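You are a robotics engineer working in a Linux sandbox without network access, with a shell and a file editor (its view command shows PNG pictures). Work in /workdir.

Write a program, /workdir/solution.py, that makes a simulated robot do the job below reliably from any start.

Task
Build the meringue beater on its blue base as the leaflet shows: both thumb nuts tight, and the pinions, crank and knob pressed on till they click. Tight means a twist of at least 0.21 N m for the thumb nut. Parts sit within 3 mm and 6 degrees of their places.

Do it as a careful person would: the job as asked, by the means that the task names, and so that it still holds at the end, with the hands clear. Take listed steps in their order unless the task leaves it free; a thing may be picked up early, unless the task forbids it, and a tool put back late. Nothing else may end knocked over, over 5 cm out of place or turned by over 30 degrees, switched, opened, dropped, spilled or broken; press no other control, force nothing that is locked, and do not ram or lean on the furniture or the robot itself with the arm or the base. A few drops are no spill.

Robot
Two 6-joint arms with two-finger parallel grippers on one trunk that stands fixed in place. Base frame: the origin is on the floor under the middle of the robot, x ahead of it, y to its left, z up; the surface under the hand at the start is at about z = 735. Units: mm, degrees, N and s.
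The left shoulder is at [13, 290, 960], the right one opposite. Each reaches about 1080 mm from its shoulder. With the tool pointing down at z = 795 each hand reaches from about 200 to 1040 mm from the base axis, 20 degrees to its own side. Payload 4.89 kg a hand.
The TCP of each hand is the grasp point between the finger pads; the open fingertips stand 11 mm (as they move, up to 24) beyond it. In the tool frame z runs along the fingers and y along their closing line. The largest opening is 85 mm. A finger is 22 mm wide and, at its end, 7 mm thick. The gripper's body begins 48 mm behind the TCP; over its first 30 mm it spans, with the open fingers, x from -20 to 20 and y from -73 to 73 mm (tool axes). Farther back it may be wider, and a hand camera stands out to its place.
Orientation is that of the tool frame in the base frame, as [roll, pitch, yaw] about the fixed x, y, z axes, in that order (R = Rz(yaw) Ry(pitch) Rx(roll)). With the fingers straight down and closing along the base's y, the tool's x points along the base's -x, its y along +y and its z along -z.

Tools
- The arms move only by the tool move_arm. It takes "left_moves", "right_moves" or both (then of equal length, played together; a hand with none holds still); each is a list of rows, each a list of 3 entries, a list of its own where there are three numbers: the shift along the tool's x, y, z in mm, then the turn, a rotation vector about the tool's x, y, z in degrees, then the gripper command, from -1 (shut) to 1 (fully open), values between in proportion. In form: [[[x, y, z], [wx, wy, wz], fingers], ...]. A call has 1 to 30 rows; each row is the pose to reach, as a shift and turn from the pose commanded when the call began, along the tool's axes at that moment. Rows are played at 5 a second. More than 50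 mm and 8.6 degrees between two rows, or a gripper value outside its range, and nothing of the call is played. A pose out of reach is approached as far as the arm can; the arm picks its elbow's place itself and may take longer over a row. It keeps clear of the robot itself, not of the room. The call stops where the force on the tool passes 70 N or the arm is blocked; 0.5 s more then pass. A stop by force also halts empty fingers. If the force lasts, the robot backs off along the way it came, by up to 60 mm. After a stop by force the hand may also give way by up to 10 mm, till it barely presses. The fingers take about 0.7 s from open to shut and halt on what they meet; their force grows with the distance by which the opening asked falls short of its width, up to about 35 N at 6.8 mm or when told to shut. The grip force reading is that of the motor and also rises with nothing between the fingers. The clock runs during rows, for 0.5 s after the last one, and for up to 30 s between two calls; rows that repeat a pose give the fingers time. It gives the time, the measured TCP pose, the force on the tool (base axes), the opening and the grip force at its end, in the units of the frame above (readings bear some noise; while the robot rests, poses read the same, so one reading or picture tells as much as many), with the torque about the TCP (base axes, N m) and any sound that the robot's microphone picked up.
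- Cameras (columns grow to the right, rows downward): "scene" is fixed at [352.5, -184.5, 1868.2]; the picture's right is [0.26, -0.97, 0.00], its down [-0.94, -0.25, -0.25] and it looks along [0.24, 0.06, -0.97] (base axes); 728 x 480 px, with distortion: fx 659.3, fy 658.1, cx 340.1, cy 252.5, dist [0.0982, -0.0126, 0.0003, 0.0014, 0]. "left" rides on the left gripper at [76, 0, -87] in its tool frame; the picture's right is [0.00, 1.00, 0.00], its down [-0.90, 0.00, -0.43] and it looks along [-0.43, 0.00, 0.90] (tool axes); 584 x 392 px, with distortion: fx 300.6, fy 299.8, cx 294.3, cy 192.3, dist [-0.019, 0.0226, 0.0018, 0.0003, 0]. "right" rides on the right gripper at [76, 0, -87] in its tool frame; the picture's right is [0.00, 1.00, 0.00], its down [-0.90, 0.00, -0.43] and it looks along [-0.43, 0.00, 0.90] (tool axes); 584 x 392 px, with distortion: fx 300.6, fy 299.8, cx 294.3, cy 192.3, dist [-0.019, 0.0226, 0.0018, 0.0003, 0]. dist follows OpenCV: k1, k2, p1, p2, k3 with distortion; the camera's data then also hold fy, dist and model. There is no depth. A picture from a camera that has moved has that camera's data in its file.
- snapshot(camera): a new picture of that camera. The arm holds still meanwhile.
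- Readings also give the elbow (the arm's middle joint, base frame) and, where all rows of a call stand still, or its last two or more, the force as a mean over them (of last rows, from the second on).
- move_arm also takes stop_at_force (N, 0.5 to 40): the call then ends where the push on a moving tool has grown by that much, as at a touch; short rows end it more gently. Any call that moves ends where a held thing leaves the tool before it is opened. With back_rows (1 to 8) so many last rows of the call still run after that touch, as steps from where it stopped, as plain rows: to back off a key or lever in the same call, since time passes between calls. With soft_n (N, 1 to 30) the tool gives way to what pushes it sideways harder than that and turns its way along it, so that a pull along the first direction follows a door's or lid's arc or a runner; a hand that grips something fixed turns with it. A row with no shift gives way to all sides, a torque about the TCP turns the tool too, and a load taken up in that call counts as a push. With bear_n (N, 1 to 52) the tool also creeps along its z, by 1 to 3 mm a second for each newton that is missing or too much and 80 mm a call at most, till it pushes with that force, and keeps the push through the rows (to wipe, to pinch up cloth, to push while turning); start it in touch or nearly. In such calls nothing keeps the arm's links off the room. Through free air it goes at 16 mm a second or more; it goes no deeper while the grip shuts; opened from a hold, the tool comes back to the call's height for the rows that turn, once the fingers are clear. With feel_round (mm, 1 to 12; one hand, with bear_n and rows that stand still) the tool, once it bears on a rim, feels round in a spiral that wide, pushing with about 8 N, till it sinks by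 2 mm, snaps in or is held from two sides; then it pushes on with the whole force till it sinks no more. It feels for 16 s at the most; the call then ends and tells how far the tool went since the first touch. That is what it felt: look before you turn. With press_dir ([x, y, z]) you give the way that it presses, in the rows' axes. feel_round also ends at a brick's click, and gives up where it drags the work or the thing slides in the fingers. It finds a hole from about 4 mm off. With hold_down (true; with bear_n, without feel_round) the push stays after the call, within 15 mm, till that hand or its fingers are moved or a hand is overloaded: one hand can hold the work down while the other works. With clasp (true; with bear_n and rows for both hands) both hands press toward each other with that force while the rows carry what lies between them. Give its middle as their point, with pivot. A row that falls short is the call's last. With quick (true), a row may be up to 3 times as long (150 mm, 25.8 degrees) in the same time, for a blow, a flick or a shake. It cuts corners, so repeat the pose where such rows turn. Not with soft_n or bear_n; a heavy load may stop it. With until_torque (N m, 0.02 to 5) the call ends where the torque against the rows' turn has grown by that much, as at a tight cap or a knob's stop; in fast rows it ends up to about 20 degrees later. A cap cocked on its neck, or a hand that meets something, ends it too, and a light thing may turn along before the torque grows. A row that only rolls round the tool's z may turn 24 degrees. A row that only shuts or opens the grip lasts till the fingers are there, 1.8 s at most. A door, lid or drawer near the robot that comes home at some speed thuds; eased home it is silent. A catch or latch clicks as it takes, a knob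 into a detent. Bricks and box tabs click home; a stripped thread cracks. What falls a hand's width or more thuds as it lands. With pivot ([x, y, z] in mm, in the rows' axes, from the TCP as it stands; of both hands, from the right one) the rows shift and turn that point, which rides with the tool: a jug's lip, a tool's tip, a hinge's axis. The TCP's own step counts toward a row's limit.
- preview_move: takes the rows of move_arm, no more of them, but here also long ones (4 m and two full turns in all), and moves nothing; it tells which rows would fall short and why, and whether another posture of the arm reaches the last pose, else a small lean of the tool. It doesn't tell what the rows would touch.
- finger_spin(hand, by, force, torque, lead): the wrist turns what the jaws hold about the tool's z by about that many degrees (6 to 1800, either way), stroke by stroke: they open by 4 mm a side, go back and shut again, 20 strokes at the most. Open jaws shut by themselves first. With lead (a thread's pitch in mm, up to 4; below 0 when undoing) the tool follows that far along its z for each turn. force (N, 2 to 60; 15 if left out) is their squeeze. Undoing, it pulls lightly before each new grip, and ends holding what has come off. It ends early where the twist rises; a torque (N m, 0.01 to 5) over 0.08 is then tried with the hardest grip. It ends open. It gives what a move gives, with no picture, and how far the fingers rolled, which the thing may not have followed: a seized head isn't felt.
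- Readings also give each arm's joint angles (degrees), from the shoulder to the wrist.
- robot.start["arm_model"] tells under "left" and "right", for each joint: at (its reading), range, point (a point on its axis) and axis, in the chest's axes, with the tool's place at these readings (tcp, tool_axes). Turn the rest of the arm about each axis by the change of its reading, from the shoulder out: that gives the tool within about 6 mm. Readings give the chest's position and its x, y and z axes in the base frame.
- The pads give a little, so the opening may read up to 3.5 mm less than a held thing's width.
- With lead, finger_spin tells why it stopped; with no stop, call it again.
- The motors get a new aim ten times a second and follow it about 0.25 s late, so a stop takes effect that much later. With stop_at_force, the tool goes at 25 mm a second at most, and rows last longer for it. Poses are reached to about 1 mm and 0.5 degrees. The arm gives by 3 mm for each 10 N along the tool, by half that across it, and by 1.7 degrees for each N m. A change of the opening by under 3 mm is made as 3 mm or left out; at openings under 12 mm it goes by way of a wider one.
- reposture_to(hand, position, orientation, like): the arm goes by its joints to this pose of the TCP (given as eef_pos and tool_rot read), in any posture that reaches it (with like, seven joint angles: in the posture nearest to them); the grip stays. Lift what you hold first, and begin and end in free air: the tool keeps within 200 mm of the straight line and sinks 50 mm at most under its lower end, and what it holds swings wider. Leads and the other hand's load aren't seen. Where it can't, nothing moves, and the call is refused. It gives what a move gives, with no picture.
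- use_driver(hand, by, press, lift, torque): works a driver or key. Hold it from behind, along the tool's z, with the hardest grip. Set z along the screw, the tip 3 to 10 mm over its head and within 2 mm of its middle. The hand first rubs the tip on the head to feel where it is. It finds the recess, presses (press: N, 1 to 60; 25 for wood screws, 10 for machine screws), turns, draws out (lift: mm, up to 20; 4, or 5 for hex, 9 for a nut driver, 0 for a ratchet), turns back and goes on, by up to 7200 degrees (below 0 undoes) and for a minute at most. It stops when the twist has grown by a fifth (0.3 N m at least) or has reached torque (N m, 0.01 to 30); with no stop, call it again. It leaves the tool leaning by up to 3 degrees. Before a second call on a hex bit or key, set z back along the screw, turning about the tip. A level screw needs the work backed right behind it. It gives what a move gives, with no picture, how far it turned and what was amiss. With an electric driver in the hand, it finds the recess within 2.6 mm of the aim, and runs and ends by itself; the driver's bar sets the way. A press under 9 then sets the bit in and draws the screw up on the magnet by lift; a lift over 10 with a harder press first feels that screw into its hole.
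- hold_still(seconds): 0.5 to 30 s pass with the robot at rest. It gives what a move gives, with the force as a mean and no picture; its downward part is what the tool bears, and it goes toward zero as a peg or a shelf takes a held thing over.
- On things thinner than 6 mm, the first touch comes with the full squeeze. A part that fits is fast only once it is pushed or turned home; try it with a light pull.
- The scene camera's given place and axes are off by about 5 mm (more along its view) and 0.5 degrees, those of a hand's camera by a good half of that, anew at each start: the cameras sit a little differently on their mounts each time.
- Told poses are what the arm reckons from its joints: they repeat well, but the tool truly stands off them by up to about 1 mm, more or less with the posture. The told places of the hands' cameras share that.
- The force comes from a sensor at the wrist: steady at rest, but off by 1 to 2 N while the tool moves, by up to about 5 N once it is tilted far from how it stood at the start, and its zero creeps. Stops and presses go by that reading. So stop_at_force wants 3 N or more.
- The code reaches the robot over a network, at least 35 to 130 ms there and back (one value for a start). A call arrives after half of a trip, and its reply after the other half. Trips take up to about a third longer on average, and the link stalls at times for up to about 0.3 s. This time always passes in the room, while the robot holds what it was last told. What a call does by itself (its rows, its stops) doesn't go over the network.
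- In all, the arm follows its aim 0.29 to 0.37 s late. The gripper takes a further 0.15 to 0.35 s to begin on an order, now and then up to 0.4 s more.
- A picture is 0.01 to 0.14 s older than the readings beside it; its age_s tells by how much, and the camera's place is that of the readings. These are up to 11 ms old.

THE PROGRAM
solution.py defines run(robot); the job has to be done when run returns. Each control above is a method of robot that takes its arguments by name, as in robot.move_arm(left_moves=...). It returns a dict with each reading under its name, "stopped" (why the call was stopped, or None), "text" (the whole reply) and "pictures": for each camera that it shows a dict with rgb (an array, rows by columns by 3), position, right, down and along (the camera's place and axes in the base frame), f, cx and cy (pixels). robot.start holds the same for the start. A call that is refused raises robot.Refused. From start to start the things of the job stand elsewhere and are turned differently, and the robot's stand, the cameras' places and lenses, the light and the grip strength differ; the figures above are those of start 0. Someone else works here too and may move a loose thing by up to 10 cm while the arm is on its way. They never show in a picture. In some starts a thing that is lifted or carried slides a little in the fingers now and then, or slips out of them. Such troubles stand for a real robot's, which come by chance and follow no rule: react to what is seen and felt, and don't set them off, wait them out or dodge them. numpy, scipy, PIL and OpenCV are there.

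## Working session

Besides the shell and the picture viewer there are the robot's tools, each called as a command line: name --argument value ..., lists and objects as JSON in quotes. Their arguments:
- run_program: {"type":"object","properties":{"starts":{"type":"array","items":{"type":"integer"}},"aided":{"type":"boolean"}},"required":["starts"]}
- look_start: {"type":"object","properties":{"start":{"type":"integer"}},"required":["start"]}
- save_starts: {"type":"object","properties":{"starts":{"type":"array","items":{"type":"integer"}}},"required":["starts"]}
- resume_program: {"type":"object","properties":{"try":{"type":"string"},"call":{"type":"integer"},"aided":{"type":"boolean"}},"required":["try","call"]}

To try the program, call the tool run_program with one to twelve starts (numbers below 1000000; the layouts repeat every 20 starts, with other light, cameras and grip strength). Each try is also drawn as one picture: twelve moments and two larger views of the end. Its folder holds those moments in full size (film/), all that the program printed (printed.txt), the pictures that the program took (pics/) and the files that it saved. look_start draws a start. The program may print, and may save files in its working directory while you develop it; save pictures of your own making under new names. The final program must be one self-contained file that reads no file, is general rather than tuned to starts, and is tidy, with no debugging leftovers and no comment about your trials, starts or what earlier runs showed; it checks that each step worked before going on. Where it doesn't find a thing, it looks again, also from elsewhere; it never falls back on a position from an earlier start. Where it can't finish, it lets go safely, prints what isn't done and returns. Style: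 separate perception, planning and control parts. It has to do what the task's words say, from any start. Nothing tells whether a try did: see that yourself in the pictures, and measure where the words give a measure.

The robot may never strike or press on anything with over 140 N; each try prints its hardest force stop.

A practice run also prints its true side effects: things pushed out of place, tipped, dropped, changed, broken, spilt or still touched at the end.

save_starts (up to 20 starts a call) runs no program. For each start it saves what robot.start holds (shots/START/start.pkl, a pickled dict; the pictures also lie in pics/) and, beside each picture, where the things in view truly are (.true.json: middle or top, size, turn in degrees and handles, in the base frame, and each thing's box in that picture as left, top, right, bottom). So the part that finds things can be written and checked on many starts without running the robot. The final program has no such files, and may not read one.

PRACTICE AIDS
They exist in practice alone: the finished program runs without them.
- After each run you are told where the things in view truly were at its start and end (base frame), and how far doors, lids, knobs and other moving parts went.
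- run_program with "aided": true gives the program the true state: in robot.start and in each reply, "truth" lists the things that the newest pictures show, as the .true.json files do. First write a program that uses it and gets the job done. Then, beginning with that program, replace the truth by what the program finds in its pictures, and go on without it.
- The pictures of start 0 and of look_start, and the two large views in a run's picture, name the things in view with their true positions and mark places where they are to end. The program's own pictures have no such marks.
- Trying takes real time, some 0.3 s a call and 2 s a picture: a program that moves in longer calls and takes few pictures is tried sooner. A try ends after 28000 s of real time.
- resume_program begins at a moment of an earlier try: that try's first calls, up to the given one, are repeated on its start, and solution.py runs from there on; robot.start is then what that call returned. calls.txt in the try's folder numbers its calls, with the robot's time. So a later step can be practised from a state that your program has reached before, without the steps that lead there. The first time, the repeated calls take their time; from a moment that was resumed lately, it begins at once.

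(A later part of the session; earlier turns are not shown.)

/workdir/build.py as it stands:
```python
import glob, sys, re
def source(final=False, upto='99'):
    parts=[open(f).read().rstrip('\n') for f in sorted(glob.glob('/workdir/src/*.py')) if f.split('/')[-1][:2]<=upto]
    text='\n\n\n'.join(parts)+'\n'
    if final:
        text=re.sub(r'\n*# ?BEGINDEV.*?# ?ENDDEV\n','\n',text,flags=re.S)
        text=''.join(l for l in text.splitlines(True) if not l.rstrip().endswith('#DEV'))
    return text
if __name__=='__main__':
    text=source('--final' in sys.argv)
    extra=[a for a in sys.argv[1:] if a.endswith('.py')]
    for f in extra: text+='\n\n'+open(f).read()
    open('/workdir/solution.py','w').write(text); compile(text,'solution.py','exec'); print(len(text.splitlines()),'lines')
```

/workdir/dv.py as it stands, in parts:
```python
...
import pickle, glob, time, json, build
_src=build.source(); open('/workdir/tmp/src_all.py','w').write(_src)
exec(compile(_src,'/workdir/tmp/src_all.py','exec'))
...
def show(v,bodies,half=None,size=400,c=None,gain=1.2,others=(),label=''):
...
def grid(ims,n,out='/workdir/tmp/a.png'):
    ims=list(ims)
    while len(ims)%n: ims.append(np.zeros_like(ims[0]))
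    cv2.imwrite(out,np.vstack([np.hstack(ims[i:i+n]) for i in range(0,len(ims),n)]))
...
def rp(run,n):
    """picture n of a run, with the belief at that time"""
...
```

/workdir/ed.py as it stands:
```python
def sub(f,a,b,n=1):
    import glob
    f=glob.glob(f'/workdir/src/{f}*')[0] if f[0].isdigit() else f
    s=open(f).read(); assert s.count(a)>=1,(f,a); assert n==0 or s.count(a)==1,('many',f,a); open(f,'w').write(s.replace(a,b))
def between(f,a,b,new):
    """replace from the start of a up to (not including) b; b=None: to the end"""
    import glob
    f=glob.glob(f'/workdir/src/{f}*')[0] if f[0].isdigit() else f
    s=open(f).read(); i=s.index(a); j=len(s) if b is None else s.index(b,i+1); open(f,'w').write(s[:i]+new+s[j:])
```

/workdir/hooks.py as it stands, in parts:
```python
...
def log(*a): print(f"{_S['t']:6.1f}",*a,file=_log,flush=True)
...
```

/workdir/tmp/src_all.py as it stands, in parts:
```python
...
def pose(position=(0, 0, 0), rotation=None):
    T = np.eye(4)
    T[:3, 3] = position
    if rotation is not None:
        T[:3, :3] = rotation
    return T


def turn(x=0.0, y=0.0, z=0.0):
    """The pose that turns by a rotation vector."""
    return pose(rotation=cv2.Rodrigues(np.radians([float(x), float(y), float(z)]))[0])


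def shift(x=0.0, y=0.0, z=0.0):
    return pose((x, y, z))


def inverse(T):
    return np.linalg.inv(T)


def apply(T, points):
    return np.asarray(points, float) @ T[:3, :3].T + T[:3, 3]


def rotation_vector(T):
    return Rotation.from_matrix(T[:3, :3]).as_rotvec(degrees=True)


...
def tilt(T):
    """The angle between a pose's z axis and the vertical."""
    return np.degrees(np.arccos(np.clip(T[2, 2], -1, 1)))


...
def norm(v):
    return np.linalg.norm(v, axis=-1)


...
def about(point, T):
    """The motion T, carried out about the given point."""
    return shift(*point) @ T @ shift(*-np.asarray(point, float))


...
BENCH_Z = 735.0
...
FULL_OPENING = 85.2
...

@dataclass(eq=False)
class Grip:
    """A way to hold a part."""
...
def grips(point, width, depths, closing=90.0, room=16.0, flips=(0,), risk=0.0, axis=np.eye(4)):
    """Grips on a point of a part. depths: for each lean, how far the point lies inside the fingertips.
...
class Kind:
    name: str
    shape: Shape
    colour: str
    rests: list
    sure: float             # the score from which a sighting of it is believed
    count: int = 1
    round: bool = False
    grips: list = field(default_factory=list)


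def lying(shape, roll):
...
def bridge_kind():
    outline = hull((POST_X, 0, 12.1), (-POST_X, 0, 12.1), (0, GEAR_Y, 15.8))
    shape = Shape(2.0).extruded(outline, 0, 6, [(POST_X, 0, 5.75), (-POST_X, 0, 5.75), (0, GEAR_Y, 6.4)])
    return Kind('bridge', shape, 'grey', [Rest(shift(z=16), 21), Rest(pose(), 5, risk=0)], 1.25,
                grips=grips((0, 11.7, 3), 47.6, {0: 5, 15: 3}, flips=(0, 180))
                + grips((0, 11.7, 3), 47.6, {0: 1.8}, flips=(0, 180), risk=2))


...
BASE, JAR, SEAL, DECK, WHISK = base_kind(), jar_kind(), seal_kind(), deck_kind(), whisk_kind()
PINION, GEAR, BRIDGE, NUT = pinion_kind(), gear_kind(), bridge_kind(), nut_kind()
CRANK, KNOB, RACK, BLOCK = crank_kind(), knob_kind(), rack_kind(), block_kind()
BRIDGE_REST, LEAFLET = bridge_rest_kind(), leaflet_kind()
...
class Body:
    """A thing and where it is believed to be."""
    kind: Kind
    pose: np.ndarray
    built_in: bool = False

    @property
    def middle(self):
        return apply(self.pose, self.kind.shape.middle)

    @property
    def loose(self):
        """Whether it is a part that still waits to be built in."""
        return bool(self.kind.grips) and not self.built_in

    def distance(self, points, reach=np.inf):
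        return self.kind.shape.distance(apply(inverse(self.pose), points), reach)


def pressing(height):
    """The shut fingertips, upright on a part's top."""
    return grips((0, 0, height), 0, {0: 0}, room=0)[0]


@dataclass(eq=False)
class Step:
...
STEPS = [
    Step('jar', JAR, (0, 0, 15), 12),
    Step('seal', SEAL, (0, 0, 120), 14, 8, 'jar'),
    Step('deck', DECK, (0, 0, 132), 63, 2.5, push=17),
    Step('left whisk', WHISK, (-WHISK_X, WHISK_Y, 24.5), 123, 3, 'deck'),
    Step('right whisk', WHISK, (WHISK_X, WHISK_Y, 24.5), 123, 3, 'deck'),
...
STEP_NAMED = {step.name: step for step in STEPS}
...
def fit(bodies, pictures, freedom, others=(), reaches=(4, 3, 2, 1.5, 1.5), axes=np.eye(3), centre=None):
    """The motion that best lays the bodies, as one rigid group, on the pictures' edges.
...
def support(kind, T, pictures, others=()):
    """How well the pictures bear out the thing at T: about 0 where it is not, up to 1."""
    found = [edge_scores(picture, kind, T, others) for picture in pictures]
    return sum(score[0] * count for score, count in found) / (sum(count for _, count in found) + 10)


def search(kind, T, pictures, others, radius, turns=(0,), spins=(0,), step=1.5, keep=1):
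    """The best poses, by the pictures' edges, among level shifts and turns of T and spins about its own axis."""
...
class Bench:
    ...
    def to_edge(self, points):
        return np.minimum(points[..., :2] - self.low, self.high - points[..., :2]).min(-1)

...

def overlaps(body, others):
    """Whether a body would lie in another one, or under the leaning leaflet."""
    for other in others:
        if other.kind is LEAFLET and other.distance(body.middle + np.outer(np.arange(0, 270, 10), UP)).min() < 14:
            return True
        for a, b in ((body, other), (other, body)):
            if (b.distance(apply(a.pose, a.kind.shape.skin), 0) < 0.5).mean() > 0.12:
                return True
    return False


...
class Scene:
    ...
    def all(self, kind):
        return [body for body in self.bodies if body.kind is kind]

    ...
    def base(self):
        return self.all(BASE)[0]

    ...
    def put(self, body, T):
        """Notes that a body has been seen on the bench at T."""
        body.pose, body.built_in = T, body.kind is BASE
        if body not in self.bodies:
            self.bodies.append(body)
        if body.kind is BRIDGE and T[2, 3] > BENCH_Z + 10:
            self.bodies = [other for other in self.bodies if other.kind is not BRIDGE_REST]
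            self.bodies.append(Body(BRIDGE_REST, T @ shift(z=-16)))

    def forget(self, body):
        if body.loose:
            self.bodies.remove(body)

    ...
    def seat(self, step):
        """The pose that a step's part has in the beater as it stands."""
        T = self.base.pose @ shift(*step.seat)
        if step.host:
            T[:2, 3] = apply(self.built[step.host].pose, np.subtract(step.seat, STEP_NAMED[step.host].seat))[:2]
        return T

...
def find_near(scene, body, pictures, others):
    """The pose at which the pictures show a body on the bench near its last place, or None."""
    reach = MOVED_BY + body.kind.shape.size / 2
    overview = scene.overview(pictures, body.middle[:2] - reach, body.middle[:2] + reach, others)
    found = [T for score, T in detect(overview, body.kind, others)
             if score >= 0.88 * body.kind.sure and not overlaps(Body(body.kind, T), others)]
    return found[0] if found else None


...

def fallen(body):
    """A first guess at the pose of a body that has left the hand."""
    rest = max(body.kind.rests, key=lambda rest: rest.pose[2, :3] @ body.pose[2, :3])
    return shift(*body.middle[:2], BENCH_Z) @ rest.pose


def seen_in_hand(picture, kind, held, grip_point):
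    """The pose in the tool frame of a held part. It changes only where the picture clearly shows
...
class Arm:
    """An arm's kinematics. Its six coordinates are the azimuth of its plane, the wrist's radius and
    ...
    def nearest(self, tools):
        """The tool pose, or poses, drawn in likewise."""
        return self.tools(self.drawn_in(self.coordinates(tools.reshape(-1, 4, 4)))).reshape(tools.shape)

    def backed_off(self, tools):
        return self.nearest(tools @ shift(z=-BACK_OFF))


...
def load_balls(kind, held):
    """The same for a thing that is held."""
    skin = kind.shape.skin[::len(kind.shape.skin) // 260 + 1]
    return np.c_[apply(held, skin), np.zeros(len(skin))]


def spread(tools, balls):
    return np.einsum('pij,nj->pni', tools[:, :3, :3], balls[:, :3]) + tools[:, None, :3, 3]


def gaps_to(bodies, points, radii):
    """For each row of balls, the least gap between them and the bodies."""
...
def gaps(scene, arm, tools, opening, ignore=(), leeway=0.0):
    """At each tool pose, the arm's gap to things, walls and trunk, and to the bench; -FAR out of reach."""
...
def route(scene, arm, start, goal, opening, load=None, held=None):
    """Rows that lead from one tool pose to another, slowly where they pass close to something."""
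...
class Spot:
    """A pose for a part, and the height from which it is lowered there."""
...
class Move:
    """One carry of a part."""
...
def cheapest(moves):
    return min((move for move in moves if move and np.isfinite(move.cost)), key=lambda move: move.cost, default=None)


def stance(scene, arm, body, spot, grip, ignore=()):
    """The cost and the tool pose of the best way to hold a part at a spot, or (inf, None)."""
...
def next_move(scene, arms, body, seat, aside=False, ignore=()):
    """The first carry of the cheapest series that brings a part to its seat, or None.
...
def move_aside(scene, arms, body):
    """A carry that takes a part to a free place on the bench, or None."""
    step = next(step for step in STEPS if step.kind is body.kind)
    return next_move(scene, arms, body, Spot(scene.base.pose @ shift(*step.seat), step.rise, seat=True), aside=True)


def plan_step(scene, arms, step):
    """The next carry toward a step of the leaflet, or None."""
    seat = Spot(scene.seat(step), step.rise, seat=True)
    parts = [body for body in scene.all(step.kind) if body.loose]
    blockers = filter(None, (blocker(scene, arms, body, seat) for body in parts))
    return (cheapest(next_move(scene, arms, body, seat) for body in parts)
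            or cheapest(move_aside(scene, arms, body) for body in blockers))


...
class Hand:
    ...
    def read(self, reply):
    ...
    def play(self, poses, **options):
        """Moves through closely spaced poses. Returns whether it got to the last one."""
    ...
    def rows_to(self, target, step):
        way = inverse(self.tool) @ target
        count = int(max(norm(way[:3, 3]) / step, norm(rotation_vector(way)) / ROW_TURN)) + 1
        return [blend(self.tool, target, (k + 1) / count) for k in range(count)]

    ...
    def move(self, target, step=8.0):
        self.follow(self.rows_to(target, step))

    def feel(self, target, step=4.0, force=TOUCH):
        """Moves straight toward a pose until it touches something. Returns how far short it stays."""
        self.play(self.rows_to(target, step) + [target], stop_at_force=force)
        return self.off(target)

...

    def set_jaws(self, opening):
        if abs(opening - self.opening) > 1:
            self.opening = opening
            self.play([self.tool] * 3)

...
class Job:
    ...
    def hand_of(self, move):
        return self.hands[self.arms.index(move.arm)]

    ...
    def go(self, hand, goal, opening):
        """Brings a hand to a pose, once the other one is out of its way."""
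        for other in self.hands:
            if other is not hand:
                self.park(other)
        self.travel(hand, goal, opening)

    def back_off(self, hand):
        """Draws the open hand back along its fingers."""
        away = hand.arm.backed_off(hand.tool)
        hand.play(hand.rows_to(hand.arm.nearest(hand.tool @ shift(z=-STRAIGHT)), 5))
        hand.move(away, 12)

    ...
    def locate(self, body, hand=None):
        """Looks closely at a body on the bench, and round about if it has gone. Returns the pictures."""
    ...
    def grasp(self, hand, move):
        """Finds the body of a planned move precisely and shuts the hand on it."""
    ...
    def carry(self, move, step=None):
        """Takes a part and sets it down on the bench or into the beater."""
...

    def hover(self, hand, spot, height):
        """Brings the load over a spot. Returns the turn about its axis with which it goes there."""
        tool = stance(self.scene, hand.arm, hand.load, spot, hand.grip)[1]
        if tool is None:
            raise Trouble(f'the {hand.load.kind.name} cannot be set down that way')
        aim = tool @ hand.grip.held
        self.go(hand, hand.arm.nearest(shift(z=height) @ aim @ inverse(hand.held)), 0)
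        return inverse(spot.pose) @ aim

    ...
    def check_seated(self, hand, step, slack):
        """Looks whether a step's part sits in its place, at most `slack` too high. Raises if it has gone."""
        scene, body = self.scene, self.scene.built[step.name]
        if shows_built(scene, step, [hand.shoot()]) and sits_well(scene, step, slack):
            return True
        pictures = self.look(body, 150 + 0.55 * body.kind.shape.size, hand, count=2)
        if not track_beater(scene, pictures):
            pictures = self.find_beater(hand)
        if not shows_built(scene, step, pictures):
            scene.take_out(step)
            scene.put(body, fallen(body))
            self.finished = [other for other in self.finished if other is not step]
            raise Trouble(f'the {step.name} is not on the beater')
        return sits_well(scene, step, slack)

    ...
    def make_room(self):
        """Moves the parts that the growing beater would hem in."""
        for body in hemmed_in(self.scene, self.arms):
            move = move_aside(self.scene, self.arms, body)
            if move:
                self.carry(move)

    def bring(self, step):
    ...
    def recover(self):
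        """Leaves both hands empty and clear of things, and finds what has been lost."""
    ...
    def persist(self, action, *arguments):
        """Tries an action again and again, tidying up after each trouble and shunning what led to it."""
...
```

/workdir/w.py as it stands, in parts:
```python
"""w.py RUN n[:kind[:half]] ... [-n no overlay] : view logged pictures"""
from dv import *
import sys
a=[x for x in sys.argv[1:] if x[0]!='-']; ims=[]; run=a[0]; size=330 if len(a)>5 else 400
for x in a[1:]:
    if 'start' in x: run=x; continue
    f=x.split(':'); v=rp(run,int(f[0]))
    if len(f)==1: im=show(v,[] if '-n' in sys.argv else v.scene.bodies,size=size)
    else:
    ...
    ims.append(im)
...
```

```bash
cd /workdir && cat > /tmp/e.py <<'EOF'
import sys; sys.path.insert(0,'/workdir')
from ed import *
sub('20','''    built_in: bool = False

    @property
    def middle''','''    built_in: bool = False
    dropped: bool = False

    @property
    def middle''')
sub('20','''    grips: list = field(default_factory=list)
''','''    grips: list = field(default_factory=list)
    drag: Grip = None       # how it is slid along the bench where it cannot be taken
''')
sub('20','''def pressing(height):
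    """The shut fingertips, upright on a part's top."""
    return grips((0, 0, height), 0, {0: 0}, room=0)[0]


''','')
sub('20','''@dataclass(eq=False)
class Rest:''','''def pressing(height, y=0):
    """The shut fingertips, upright on a part's top."""
    return grips((0, y, height), 0, {0: 0}, room=0)[0]


@dataclass(eq=False)
class Rest:''')
sub('20','''{0: 1.8}, flips=(0, 180), risk=2))''','''{0: 1.8}, flips=(0, 180), risk=2), drag=pressing(6, y=6))''')
sub('37','''        if body.kind is BRIDGE and T[2, 3] > BENCH_Z + 10:''','''        if body.kind is BRIDGE and T[2, 3] > BENCH_Z + 10 and not body.dropped:''')
sub('37','''def fallen(body):
    """A first guess at the pose of a body that has left the hand."""
    rest = max(body.kind.rests, key=lambda rest: rest.pose[2, :3] @ body.pose[2, :3])
    return shift(*body.middle[:2], BENCH_Z) @ rest.pose


''','')
sub('37','''    def forget(self, body):''','''    def drop(self, body):
        """Notes that a body has fallen, with a first guess at its pose."""
        rest = max(body.kind.rests, key=lambda rest: rest.pose[2, :3] @ body.pose[2, :3])
        body.dropped = True
        self.put(body, shift(*body.middle[:2], BENCH_Z) @ rest.pose)

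    def forget(self, body):''')
sub('60','scene.put(body, fallen(body))','scene.drop(body)',0)
sub('37','''    return found[0] if found else None
''','''    if found and body.dropped:
        return propped(body.kind, found[0], pictures, others)
    return found[0] if found else None
''')
sub('35','''def overlaps(body, others):''','''def propped(kind, T, pictures, others):
    """The pose near T of a thing that may have come to lie aslant on another one."""
    options = [(support(kind, T, pictures, others) + 0.06, T)]
    low, high = kind.shape.bounds
    slant = np.degrees(np.arcsin(np.minimum(15 / (high - low)[:2], 0.4)))
    for angles in ((0, 0), (slant[1], 0), (-slant[1], 0), (0, slant[0]), (0, -slant[0])):
        guess = T @ about(kind.shape.middle, turn(*angles))
        guess = shift(z=BENCH_Z - apply(guess, kind.shape.skin)[:, 2].min()) @ guess if any(angles) else guess
        guess = search(kind, guess, pictures, others, 6)[0]
        fitted = fit([Body(kind, guess)], pictures, np.array([4, 4, 5, 5, 5, 6]), others, (6, 4, 3, 2, 1.5, 1.5)) @ guess
        if apply(fitted, kind.shape.skin)[:, 2].min() > BENCH_Z - 1.5:
            options.append((support(kind, fitted, pictures, others), fitted))
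    return max(options, key=lambda option: option[0])[1]


def overlaps(body, others):''')
sub('45','''def plan_step(scene, arms, step):''','''def plan_drag(scene, arms, body):
    """A slide of a flat part, under the shut fingertips, to a place with room round it; or None."""
    others, moves = [other for other in scene.bodies if other is not body], []
    for arm in arms if body.kind.drag else ():
        cost, tool = stance(scene, arm, body, Spot(body.pose), body.kind.drag)
        for distance, angle in product((30, 50, 80, 120), range(0, 360, 20)) if tool is not None else ():
            path = np.array([shift(*apply(turn(z=angle), (way, 0, 0))) for way in np.linspace(0, distance, 13)])
            points = spread(path, load_balls(body.kind, body.pose))
            free = gaps_to(others, points, np.zeros(points.shape[1]))
            if (free.min() > min(free[0], 3) - 0.5 and free[-1] > 15 and scene.bench.to_edge(points).min() > 30
                    and gaps(scene, arm, path @ tool, 0, [body])[0].min() > 1):
                moves.append(Move(cost + distance / 20 - min(free[-1], 40) / 5, body, arm, body.kind.drag, tool,
                                  Spot(path[-1] @ body.pose, rise=0)))
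    return cheapest(moves)


def plan_step(scene, arms, step):''')
sub('45','''            or cheapest(move_aside(scene, arms, body) for body in blockers))''','''            or cheapest(move_aside(scene, arms, body) for body in blockers)
            or cheapest(plan_drag(scene, arms, body) for body in parts))''')
sub('60','''    def hover(self, hand, spot, height):''','''    def drag(self, move):
        """Slides a part along the bench under the shut fingertips."""
        hand, body = self.hand_of(move), move.body
        self.go(hand, hand.arm.backed_off(move.pick), 0)
        hand.feel(move.pick @ shift(z=-10), 5)
        hand.feel(move.pick @ shift(z=6), 1.5)
        hand.slide((move.spot.pose - body.pose)[:3, 3])
        self.back_off(hand)
        self.scene.put(body, move.spot.pose)
        self.locate(body, hand)

    def hover(self, hand, spot, height):''')
sub('60','''            if move:
                self.carry(move, step)
''','''            if move and move.grip is step.kind.drag:
                self.drag(move)
            elif move:
                self.carry(move, step)
''')
sub('50','''    def set_jaws(self, opening):''','''    def slide(self, way):
        """Moves sideways while it bears on what lies under the fingertips."""
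        self.play([self.tool] * 3 + self.rows_to(shift(*way) @ self.tool, 4), bear_n=8)

    def set_jaws(self, opening):''')
EOF
python3 /tmp/e.py && cat > t2.py <<'EOF'
from dv import *
for run,ns in (('019_start104',(63,64)),('019_start104',(65,66)),('019_start104',(67,68)),('019_start104',(74,75)),('019_start112',(65,66))):
    V=[rp(run,n) for n in ns]; sc=V[-1].scene; b=sc.all(BRIDGE)[0]; b.dropped=True
    rest0=rp(run,60).scene.all(BRIDGE_REST)[0]; sc.bodies=[x for x in sc.bodies if x.kind is not BRIDGE_REST]+[rest0]
    t=time.time(); T=find_near(sc,b,V,sc.others(b)); b.pose=T
    print(run,ns,b.middle,round(tilt(T),1),round(support(BRIDGE,T,V,sc.others(b)),2),[(x['centre'],x['tilt']) for x in V[0].truth if x['name']=='gear bridge'],round(time.time()-t,1))
    t=time.time(); m=plan_step(sc,[Arm(1),Arm(-1)],STEP_NAMED['bridge']); print('  ',m and (m.cost,m.grip is BRIDGE.drag,m.spot.seat,(m.spot.pose-b.pose)[:3,3]),round(time.time()-t,1))
EOF
python3 t2.py
```

```text
019_start104 (63, 64) [ 679.29 -170.7   748.88] 7.2 0.93 [([679.0, -171.0, 748.0], 172)] 1.7
   (np.float64(18.32591827719473), False, True, array([ 11.77, 130.13, 154.52])) 1.2
019_start104 (65, 66) [ 679.35 -170.98  749.71] 10.1 0.92 [([679.0, -171.0, 748.0], 172)] 1.9
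   (np.float64(15.366710594774155), False, True, array([ 11.54, 130.39, 152.79])) 1.2
019_start104 (67, 68) [ 678.52 -170.6   749.04] 9.9 0.93 [([679.0, -171.0, 748.0], 172)] 1.9
   (np.float64(15.745155022437993), False, True, array([ 12.34, 130.02, 153.4 ])) 1.3
019_start104 (74, 75) [ 658.55 -189.68  738.37] 0.0 0.93 [([658.0, -190.0, 738.0], 180)] 1.4
   (np.float64(0.37278249385006745), True, False, array([ 91.93, -77.13,   0.  ])) 1.1
019_start112 (65, 66) [ 659.99 -284.66  738.42] 0.0 0.93 [([660.0, -285.0, 738.0], 0)] 1.3
   (np.float64(-4.14966066249524), True, False, array([ 38.3 , -32.14,   0.  ])) 1.0
```

```bash
cd /workdir && python3 - <<'EOF'
from dv import *
ims=[]
for n in (61,62,101,99):
    v=rp('019_start104',n); b=v.scene.all(BRIDGE)[0]
    for c in ((0,19.7,6),(82,0,6)):
        ims.append(show(v,[],22,size=300,c=apply(b.pose,c),gain=1.0))
grid(ims,4)
EOF
```

```text
(no output)
```

View /workdir/tmp/a.png

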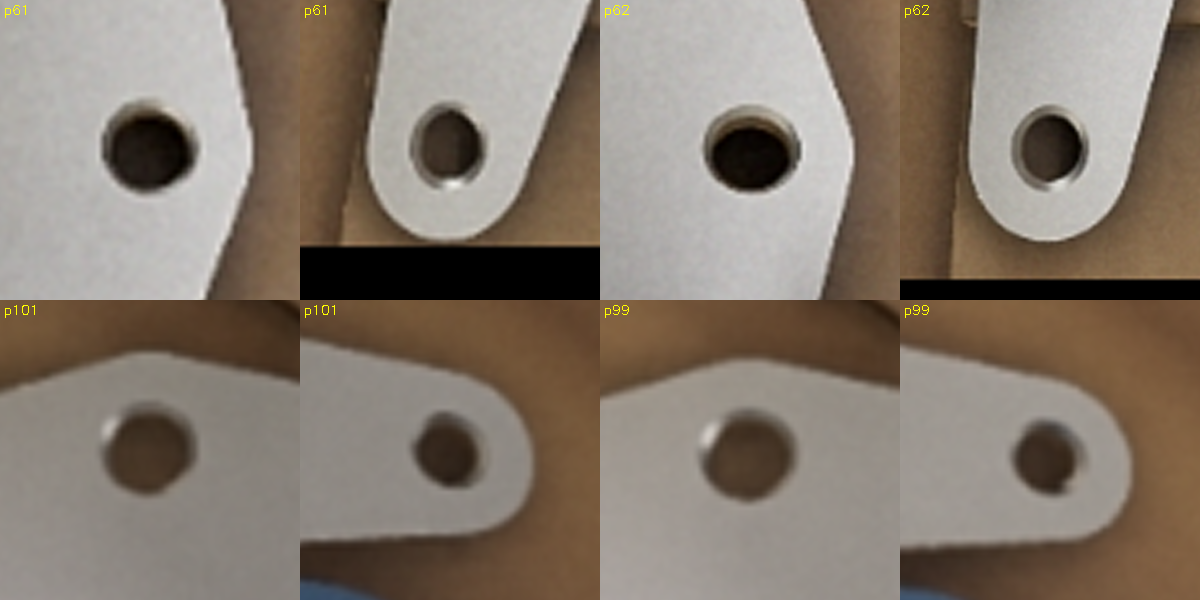

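```bash
cd /workdir && cat > drop.py <<'EOF'
import random
def truth_of(body):
    t=[t for t in _S.get('truth') or [] if body.kind.name in t['name'] and 'rest' not in t['name'] and 'block' not in t['name'] and 'rack' not in t['name'] and (body.kind is not GEAR or 'drive' in t['name']) and (body.kind is not CRANK or 'knob' not in t['name']) and (body.kind is not JAR or 'seal' not in t['name'])]
    return [(x['centre'],x['tilt']) for x in sorted(t,key=lambda t:norm(body.middle-t['centre']))]
def one(job,body,rng):
    sc=job.scene; step=next(s for s in STEPS if s.kind is body.kind)
    move=next_move(sc,job.arms,body,Spot(sc.base.pose@shift(*step.seat),step.rise,seat=True))
    if not move: log('DROP no move',body.kind.name); return
    hand=job.hand_of(move); job.grasp(hand,move); start=body.middle; t0=tilt(body.pose)
    hand.move(hand.arm.nearest(shift(z=20)@hand.tool),4)
    tool=stance(sc,hand.arm,body,move.spot,hand.grip)[1]
    h=max(step.rise+22,205-step.seat[2]) if move.spot.seat else 45
    rows=route(sc,hand.arm,hand.tool,hand.arm.nearest(shift(z=h)@tool),hand.width,body,hand.held)
    k=min(rng.randint(3,9),len(rows)-3); rows=rows[:k+3]
    steps=[inverse(hand.tool)@T for T in rows]; g=float(np.clip(2*(hand.width+25)/FULL_OPENING-1,-1,1))
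    hand.opening=min(hand.width+25,FULL_OPENING)
    r=hand.robot.move_arm(**{f'{hand.name}_moves':[[s[:3,3].tolist(),rotation_vector(s).tolist(),-1 if i<k else g] for i,s in enumerate(steps)]})
    hand.read(r); at=body.middle; hand.load=None; hand.read(hand.robot.hold_still(seconds=1.5)); sc.drop(body)
    n=_S['n']
    try: job.locate(body,hand); res=f'FOUND {body.middle} t{tilt(body.pose):.0f}'
    except Trouble as e: res='LOST'
    log('DROP',body.kind.name,f't{t0:.0f} lean {move.grip.lean} from',start[:2],'at',at,f'p{n}-{_S["last"]}',res,'TRUE',truth_of(body)[:2],r.get('heard'))
    if body.kind is BRIDGE and res!='LOST':
        m=plan_drag(sc,job.arms,body); before=body.middle
        if m:
            want=(m.spot.pose-body.pose)[:3,3]; job.drag(m); log('DROP drag',want,body.middle-before)
def run(robot):
    job=Job(robot); sc=job.scene; rng=random.Random(int(robot.start['left_eef_pos'][0]*10)); t=_time.process_time()
    job.persist(job.take_stock)
    for kinds in ((BRIDGE,PINION,NUT,CRANK,KNOB,GEAR,SEAL,DECK),(BRIDGE,PINION,NUT,CRANK,SEAL,DECK,WHISK,JAR)):
        for body in [b for k in kinds for b in sc.all(k)]:
            try: one(job,body,rng)
            except Trouble:
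                with suppress(Trouble): job.recover()
            except Exception: log(traceback.format_exc())
    log('END')
EOF
python3 build.py hooks.py drop.py
```

```text
2407 lines
```

run_program --starts '[124,132,126,129]' --aided true

```text
start 124: the program ran to its end; ended at 805 s after 356 calls; force stops 1, the hardest at 70 N; side effects: none; picture: runs/020_start124/film.png
truly, at the start (base frame, mm): beater base middle [700.0, -33.0, 829.0], turned -91.0 degrees; beater jar middle [513.0, 371.0, 791.0], turned 79.0 degrees; jar seal middle [679.0, 190.0, 741.0], turned -88.0 degrees; gear deck middle [737.0, -310.0, 752.0], turned -85.0 degrees; beater whisk middle [490.0, 217.0, 805.0], turned 7.0 degrees; beater whisk middle [695.0, 372.0, 805.0], turned -41.0 degrees; red drive gear middle [447.0, -35.0, 763.0], turned 51.0 degrees; gear bridge middle [615.0, -298.0, 754.0], turned -84.0 degrees; brass pinion middle [461.0, -156.0, 743.0], turned 165.0 degrees; brass pinion middle [531.0, 143.0, 743.0], turned -9.0 degrees; thumb nut middle [420.0, -211.0, 743.0], turned -52.0 degrees; thumb nut middle [462.0, -336.0, 743.0], turned 21.0 degrees; beater crank middle [570.0, -51.0, 744.0], turned 33.0 degrees; wooden crank knob middle [568.0, 23.0, 746.0], turned -5.0 degrees; bridge rest middle [610.0, -299.0, 743.0], turned -84.0 degrees; gear block middle [537.0, -225.0, 744.0], turned -90.0 degrees
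truly, at the end (base frame, mm): beater base middle [700.0, -33.0, 829.0], turned -91.0 degrees; beater jar middle [419.0, 417.0, 785.0], turned 79.0 degrees; jar seal middle [581.0, 279.0, 741.0], turned -141.0 degrees; gear deck middle [737.0, -310.0, 752.0], turned -85.0 degrees; beater whisk middle [563.0, 158.0, 805.0], turned -19.0 degrees; beater whisk middle [668.0, 440.0, 753.0], turned -147.0 degrees; red drive gear middle [574.0, 4.0, 754.0], turned 145.0 degrees; gear bridge middle [666.0, -261.0, 744.0], turned -83.0 degrees; brass pinion middle [607.0, -180.0, 746.0], turned -164.0 degrees; brass pinion middle [712.0, 208.0, 743.0], turned -21.0 degrees; thumb nut middle [492.0, -153.0, 749.0], turned -153.0 degrees; thumb nut middle [709.0, -266.0, 751.0], turned -134.0 degrees; wooden crank knob middle [653.0, 94.0, 746.0], turned -38.0 degrees; whisk rack middle [755.0, 340.0, 800.0], turned -83.0 degrees; leaflet middle [922.0, -40.0, 868.0], turned -90.0 degrees

start 132: the program ran to its end; ended at 1007 s after 443 calls; force stops 0; side effects: beater deck was dropped, not set down; beater jar was dropped, not set down; beater bridge was dropped, not set down; picture: runs/020_start132/film.png
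truly, at the start (base frame, mm): beater base middle [682.0, -56.0, 829.0], turned -87.0 degrees; beater jar middle [468.0, 53.0, 791.0], turned 98.0 degrees; jar seal middle [744.0, 152.0, 741.0], turned -102.0 degrees; gear deck middle [738.0, -295.0, 752.0], turned -94.0 degrees; beater whisk middle [464.0, 276.0, 805.0], turned -80.0 degrees; beater whisk middle [667.0, 191.0, 805.0], turned 107.0 degrees; red drive gear middle [401.0, -252.0, 763.0], turned -173.0 degrees; gear bridge middle [615.0, -290.0, 754.0], turned -93.0 degrees; brass pinion middle [788.0, -82.0, 743.0], turned -123.0 degrees; brass pinion middle [512.0, -83.0, 743.0], turned 50.0 degrees; thumb nut middle [559.0, 54.0, 743.0], turned -89.0 degrees; thumb nut middle [380.0, -92.0, 743.0], turned 124.0 degrees; beater crank middle [478.0, -317.0, 744.0], turned 7.0 degrees; wooden crank knob middle [484.0, 402.0, 746.0], turned 22.0 degrees; bridge rest middle [609.0, -290.0, 743.0], turned -93.0 degrees; gear block middle [537.0, -225.0, 744.0], turned -90.0 degrees
truly, at the end (base frame, mm): beater base middle [682.0, -56.0, 829.0], turned -87.0 degrees; beater jar middle [312.0, 3.0, 785.0], turned 108.0 degrees; jar seal middle [750.0, 124.0, 741.0], turned -102.0 degrees; gear deck middle [759.0, -103.0, 762.0], turned -51.0 degrees; beater whisk middle [586.0, 199.0, 753.0], turned -120.0 degrees; beater whisk middle [669.0, 191.0, 805.0], turned 118.0 degrees; red drive gear middle [491.0, -298.0, 754.0], turned -85.0 degrees; gear bridge middle [611.0, -122.0, 752.0], turned -110.0 degrees; brass pinion middle [715.0, -71.0, 758.0], turned 87.0 degrees; brass pinion middle [530.0, -72.0, 743.0], turned -152.0 degrees; thumb nut middle [640.0, 107.0, 743.0], turned -100.0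 degrees; thumb nut middle [520.0, -14.0, 743.0], turned 137.0 degrees; beater crank middle [598.0, -202.0, 747.0], turned 22.0 degrees; wooden crank knob middle [477.0, 183.0, 746.0], turned -137.0 degrees; gear block middle [537.0, -225.0, 744.0], turned -90.0 degrees; whisk rack middle [685.0, 305.0, 800.0], turned -90.0 degrees

start 126: the program ran to its end; ended at 988 s after 421 calls; force stops 0; side effects: none; picture: runs/020_start126/film.png
truly, at the start (base frame, mm): beater base middle [768.0, -48.0, 829.0], turned -144.0 degrees; beater jar middle [700.0, 138.0, 791.0], turned -90.0 degrees; jar seal middle [840.0, 151.0, 741.0], turned -96.0 degrees; gear deck middle [840.0, -285.0, 752.0], turned -90.0 degrees; beater whisk middle [697.0, 286.0, 805.0], turned -106.0 degrees; beater whisk middle [708.0, 385.0, 805.0], turned 117.0 degrees; red drive gear middle [519.0, -230.0, 763.0], turned 137.0 degrees; gear bridge middle [731.0, -290.0, 754.0], turned -90.0 degrees; brass pinion middle [583.0, -94.0, 743.0], turned -179.0 degrees; brass pinion middle [637.0, 294.0, 743.0], turned 56.0 degrees; thumb nut middle [512.0, -93.0, 743.0], turned -149.0 degrees; thumb nut middle [529.0, 17.0, 743.0], turned 1.0 degrees; beater crank middle [571.0, -355.0, 744.0], turned 76.0 degrees; wooden crank knob middle [551.0, 180.0, 746.0], turned -138.0 degrees; whisk rack middle [785.0, 305.0, 800.0], turned -90.0 degrees; bridge rest middle [725.0, -290.0, 743.0], turned -90.0 degrees
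truly, at the end (base frame, mm): beater base middle [768.0, -48.0, 829.0], turned -144.0 degrees; beater jar middle [581.0, 189.0, 785.0], turned -138.0 degrees; jar seal middle [778.0, 21.0, 760.0], turned 149.0 degrees; gear deck middle [809.0, -145.0, 763.0], turned -124.0 degrees; beater whisk middle [808.0, 93.0, 753.0], turned -129.0 degrees; beater whisk middle [859.0, 90.0, 753.0], turned -129.0 degrees; red drive gear middle [561.0, -269.0, 760.0], turned 143.0 degrees; gear bridge middle [681.0, -280.0, 741.0], turned -93.0 degrees; brass pinion middle [781.0, -252.0, 745.0], turned 86.0 degrees; brass pinion middle [647.0, 299.0, 743.0], turned 176.0 degrees; thumb nut middle [801.0, 6.0, 761.0], turned -147.0 degrees; thumb nut middle [692.0, 0.0, 743.0], turned 44.0 degrees; beater crank middle [484.0, -457.0, 748.0], turned 46.0 degrees; wooden crank knob middle [490.0, -19.0, 746.0], turned 10.0 degrees; whisk rack middle [785.0, 305.0, 800.0], turned -90.0 degrees; leaflet middle [1020.0, -34.0, 868.0], turned -91.0 degrees

start 129: the program ran to its end; ended at 839 s after 362 calls; force stops 0; side effects: beater jar was dropped, not set down; beater deck was dropped, not set down; picture: runs/020_start129/film.png
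truly, at the start (base frame, mm): beater base middle [811.0, -37.0, 829.0], turned -80.0 degrees; beater jar middle [523.0, 71.0, 791.0], turned 25.0 degrees; jar seal middle [754.0, 163.0, 741.0], turned -91.0 degrees; gear deck middle [836.0, -302.0, 752.0], turned 85.0 degrees; beater whisk middle [681.0, 56.0, 805.0], turned 113.0 degrees; beater whisk middle [607.0, 338.0, 805.0], turned 139.0 degrees; red drive gear middle [641.0, -146.0, 763.0], turned 88.0 degrees; gear bridge middle [715.0, -299.0, 754.0], turned -89.0 degrees; brass pinion middle [649.0, 38.0, 743.0], turned 136.0 degrees; brass pinion middle [593.0, -41.0, 743.0], turned 153.0 degrees; thumb nut middle [552.0, -199.0, 743.0], turned -2.0 degrees; thumb nut middle [493.0, -146.0, 743.0], turned 168.0 degrees; beater crank middle [619.0, -360.0, 744.0], turned -32.0 degrees; wooden crank knob middle [450.0, 207.0, 746.0], turned 44.0 degrees; whisk rack middle [785.0, 305.0, 800.0], turned -90.0 degrees; bridge rest middle [710.0, -299.0, 743.0], turned -89.0 degrees
truly, at the end (base frame, mm): beater base middle [811.0, -37.0, 829.0], turned -80.0 degrees; beater jar middle [452.0, 33.0, 785.0], turned 99.0 degrees; jar seal middle [696.0, 114.0, 747.0], turned -104.0 degrees; gear deck middle [812.0, -291.0, 752.0], turned 91.0 degrees; beater whisk middle [670.0, -36.0, 753.0], turned -132.0 degrees; beater whisk middle [607.0, 339.0, 805.0], turned 125.0 degrees; red drive gear middle [682.0, -135.0, 760.0], turned 113.0 degrees; gear bridge middle [708.0, -310.0, 775.0], turned -90.0 degrees; brass pinion middle [654.0, 47.0, 743.0], turned 128.0 degrees; brass pinion middle [593.0, -41.0, 743.0], turned 153.0 degrees; thumb nut middle [733.0, 97.0, 743.0], turned 12.0 degrees;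 thumb nut middle [566.0, -264.0, 743.0], turned -170.0 degrees; beater crank middle [542.0, -266.0, 745.0], turned 123.0 degrees; wooden crank knob middle [346.0, 34.0, 746.0], turned -30.0 degrees; gear block middle [637.0, -225.0, 744.0], turned -90.0 degrees; whisk rack middle [785.0, 305.0, 800.0], turned -90.0 degrees
```

```bash
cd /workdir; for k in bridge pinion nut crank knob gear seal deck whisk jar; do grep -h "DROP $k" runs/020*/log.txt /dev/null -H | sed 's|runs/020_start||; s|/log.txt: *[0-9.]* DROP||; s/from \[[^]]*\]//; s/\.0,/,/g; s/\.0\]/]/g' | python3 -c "
import sys,re
for l in sys.stdin:
    l=re.sub(r'(\d)\.\d?',r'\1',l); l=re.sub(r' +',' ',l); l=re.sub(r'\[ ','[',l).replace(', ',' ').replace('TRUE [','T').replace('None','').replace('thud','!'); print(l.strip()[:135])"; done; grep -h -E "DROP (drag|no)|70 N|Traceback" runs/020*/log.txt | cut -c1-150
```

```text
124 bridge t0 lean 0 at [671 -196 975] p11-16 FOUND [666 -261 745 ] t17 T([666 -261 744] 15)] !
126 bridge t0 lean 0 at [758 -197 975] p9-14 FOUND [681 -279 738] t0 T([681 -280 741] 8)] !
129 bridge t0 lean 0 at [733 -271 975] p9-12 LOST T([708 -310 775] 90)] !
132 bridge t0 lean 0 at [634 -256 974] p9-10 FOUND [624 -274 753] t0 T([624 -274 754] 0)] !
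132 bridge t0 lean 0 at [692 -59 974] p79-82 LOST T([612 -123 753] 12)] !
124 pinion t0 lean 0 at [630 -55 978] p20-25 LOST T([607 -180 746] 90) ([531 143 743] 0)] !
124 pinion t0 lean 0 at [584 100 977] p29-30 FOUND [570 137 743] t0 T([570 138 743] 0) ([607 -180 746] 90)] !
124 pinion t0 lean 0 at [591 117 978] p76-81 FOUND [712 207 743] t0 T([712 208 743] 0) ([607 -180 746] 90)] !
126 pinion t0 lean 15 at [637 294 969] p18-19 FOUND [643 295 749] t11 T([643 295 743] 180) ([583 -94 743] 0)] !
126 pinion t0 lean 0 at [677 -60 977] p23-26 LOST T([781 -252 745] 110) ([643 295 743] 180)] !
132 pinion t0 lean 0 at [679 -37 934] p19-22 LOST T([698 -43 758] 0) ([511 -83 743] 0)] !
132 pinion t0 lean 0 at [545 -73 978 ] p86-87 FOUND [529 -73 750] t10 T([529 -72 743] 180) ([715 -71 758] 0)] !
124 nut t0 lean 0 at [652 -21 976] p34-37 LOST T([492 -153 749] 90) ([462 -336 743] 0)] !
124 nut t0 lean 0 at [558 -263 977] p41-44 LOST T([492 -153 749] 90) ([709 -266 751] 180)] !
126 nut t0 lean 0 at [695 -1 977] p30-35 FOUND [638 6 743 ] t0 T([638 7 743] 0) ([512 -93 743] 0)] !
126 nut t0 lean 0 at [661 -47 977] p39-44 FOUND [574 -74 743] t0 T([574 -74 743] 0) ([638 7 743] 0)] !
126 nut t0 lean 0 at [748 -2 978] p90-95 FOUND [691 0 743] t0 T([692 0 743] 0) ([574 -74 743] 0)] !
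126 nut t0 lean 0 at [822 -2 978] p99-102 LOST T([804 5 761] 38) ([692 0 743] 0)] !
129 nut t0 lean 0 at [668 -62 978] p22-27 FOUND [606 -105 743] t0 T([606 -104 743] 0) ([552 -199 743] 0)] !
129 nut t0 lean 0 at [685 -93 977] p31-34 LOST T] ! !
129 nut t0 lean 0 at [628 -92 978] p77-80 LOST T([566 -264 743] 0) ([733 98 743] 180)] !
132 nut t0 lean 0 at [482 -47 977] p26-31 FOUND [461 -86 742] t0 T([461 -86 743] 180) ([559 54 743] 0)] !
132 nut t0 lean 15 at [559 54 887] p35-36 FOUND [570 61 743] t0 T([570 61 743] 0) ([461 -86 743] 180)] !
132 nut t0 lean 0 at [523 -55 978 ] p91-96 FOUND [518 -14 742] t0 T([520 -14 743] 180) ([570 61 743] 0)] !
132 nut t0 lean 15 at [569 60 909] p100-105 FOUND [639 107 743] t0 T([640 107 743] 0) ([520 -14 743] 180)] !
124 crank t90 lean 0 at [386 -175 978] p48-51 LOST T([-28 -335 13] 0)] ! !
126 crank t90 lean 0 at [559 -320 979] p48-51 LOST T([484 -457 748] 0)] !
129 crank t90 lean 70 at [616 -351 977] p38-41 LOST T]
132 crank t90 lean 70 at [463 -356 814] p40-45 FOUND [362 -271 748] t0 T([362 -272 748] 0)]
132 crank t0 lean 15 at [495 -249 976] p109-112 LOST T([598 -202 747] 92)] !
124 knob t81 lean 40 at [598 -10 957] p55-56 FOUND [573 16 752] t0 T([573 16 753] 0)] !
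126 knob t81 lean 62 at [669 97 949] p55-58 LOST T([490 -19 746] 80)] !
129 knob t81 lean 40 at [511 187 970] p45-48 LOST T] !
132 knob t81 lean 82 at [510 147 981] p49-54 FOUND [611 129 746] t81 T([611 129 746] 80)] !
124 gear t0 lean 0 at [563 -23 998] p60-63 LOST T([574 4 754] 128)] !
126 gear t0 lean 0 at [614 -182 999] p62-67 FOUND [553 -256 760] t32 T([554 -256 760] 32)] !
129 gear t32 lean 0 at [679 -160 989] p52-53 FOUND [676 -148 760] t32 T] !
132 gear t0 lean 0 at [458 -229 997] p58-63 FOUND [489 -297 754] t129 T([491 -298 754] 128)] !
124 seal t0 lean 0 at [685 163 976] p67-72 FOUND [576 257 740] t0 T([576 258 741] 180)] !
126 seal t0 lean 0 at [833 94 976 ] p71-74 LOST T([800 21 804] 90)] !
129 seal t0 lean 0 at [787 78 975] p57-62 FOUND [697 134 749] t9 T([696 135 749] 9)] !
129 seal t10 lean 0 at [695 134 856] p84-85 FOUND [696 113 746] t6 T([696 114 747] 6)]
132 seal t0 lean 0 at [743 152 874] p67-68 FOUND [738 134 740] t0 T([739 133 741] 0)]
132 seal t0 lean 0 at [738 133 927] p116-117 FOUND [750 124 740] t0 T([750 124 741] 0)]
126 deck t0 lean 0 at [786 -83 987] p78-83 LOST T([809 -145 763] 12)] !
129 deck t0 lean 0 at [839 -281 987] p66-67 FOUND [820 -289 751] t0 T([821 -289 752] 0)] !
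129 deck t0 lean 0 at [823 -281 987] p89-90 FOUND [812 -291 751] t0 T([812 -291 752] 0)] !
132 deck t0 lean 0 at [679 -54 969] p72-75 LOST T([759 -103 762] 159)]
124 whisk t0 lean 0 at [591 127 1040] p88-93 FOUND [563 157 805] t0 T([563 158 805] 0) ([695 372 805] 0)] !
124 whisk t0 lean 0 at [695 371 1008] p97-102 FOUND [643 288 753] t87 T] !
126 whisk t0 lean 0 at [773 101 1039] p106-111 FOUND [846 89 753] t87 T([847 90 753] 87) ([697 286 805] 0)] ! !
126 whisk t0 lean 0 at [761 51 1040] p115-120 FOUND [807 92 752] t87 T([808 93 753] 87) ([859 90 753] 87)] ! !
129 whisk t0 lean 0 at [639 302 1040] p94-99 FOUND [607 339 805] t0 T([607 339 805] 0) ([670 -36 753] 87)] !
132 whisk t0 lean 0 at [545 206 1038] p121-126 FOUND [586 199 753] t87 T([586 199 753] 87) ([669 191 805] 0)] ! !
132 whisk t0 lean 0 at [667 190 1023 ] p130-131 FOUND [669 191 805] t0 T([669 191 805] 0) ([586 199 753] 87)] !
124 jar t0 lean 0 at [629 232 1025] p106-109 LOST T([419 417 785] 90)] !
126 jar t0 lean 0 at [699 138 1009] p124-127 LOST T([581 189 785] 90)] !
129 jar t0 lean 0 at [643 21 1026] p103-106 LOST T([452 33 785] 90)] !
132 jar t0 lean 0 at [529 20 1027] p135-138 LOST T([312 3 785] 90)] !
 543.9 DROP no move deck
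 543.9 DROP no move bridge
 644.2    STOP stopped in row 1 (left hand): the force on the tool passed its limit at 70 N (the readings are from after the stop); the commanded pose
 649.1 DROP no move deck
 660.5 DROP no move bridge
 791.4 DROP no move whisk
```

```bash
cd /workdir && awk '$1>600 && $1<650' runs/020_start124/log.txt | cut -c1-220; python3 w.py 020_start124 80 81 -n
```

```text
 610.2    p81 detect pinion 1.36/0.48@713,208 0.10/0.10@611,208 0.03/0.03@714,268
 610.2 DROP pinion t0 lean 0 from [571.  137.2] at [591.2 117.5 978.6] p76-81 FOUND [712.7 207.8 743.6] t0 TRUE [([712.0, 208.0, 743.0], 0), ([607.0, -180.0, 746.0], 90)] thud
 629.0    p83 detect seal 1.59/0.69@577,257
 637.8    p84 refit [-0.1  0.2 -0.7] [-0.2 -0.1 -1.7] [576.7 257.4  -0.5] h0.1 t0.1
 644.2    STOP stopped in row 1 (left hand): the force on the tool passed its limit at 70 N (the readings are from after the stop); the commanded pose is now the measured one 1, the hardest at 70 N
 644.2 TROUBLE the fingers missed the seal
 644.2 recover
 649.1 DROP no move deck
```

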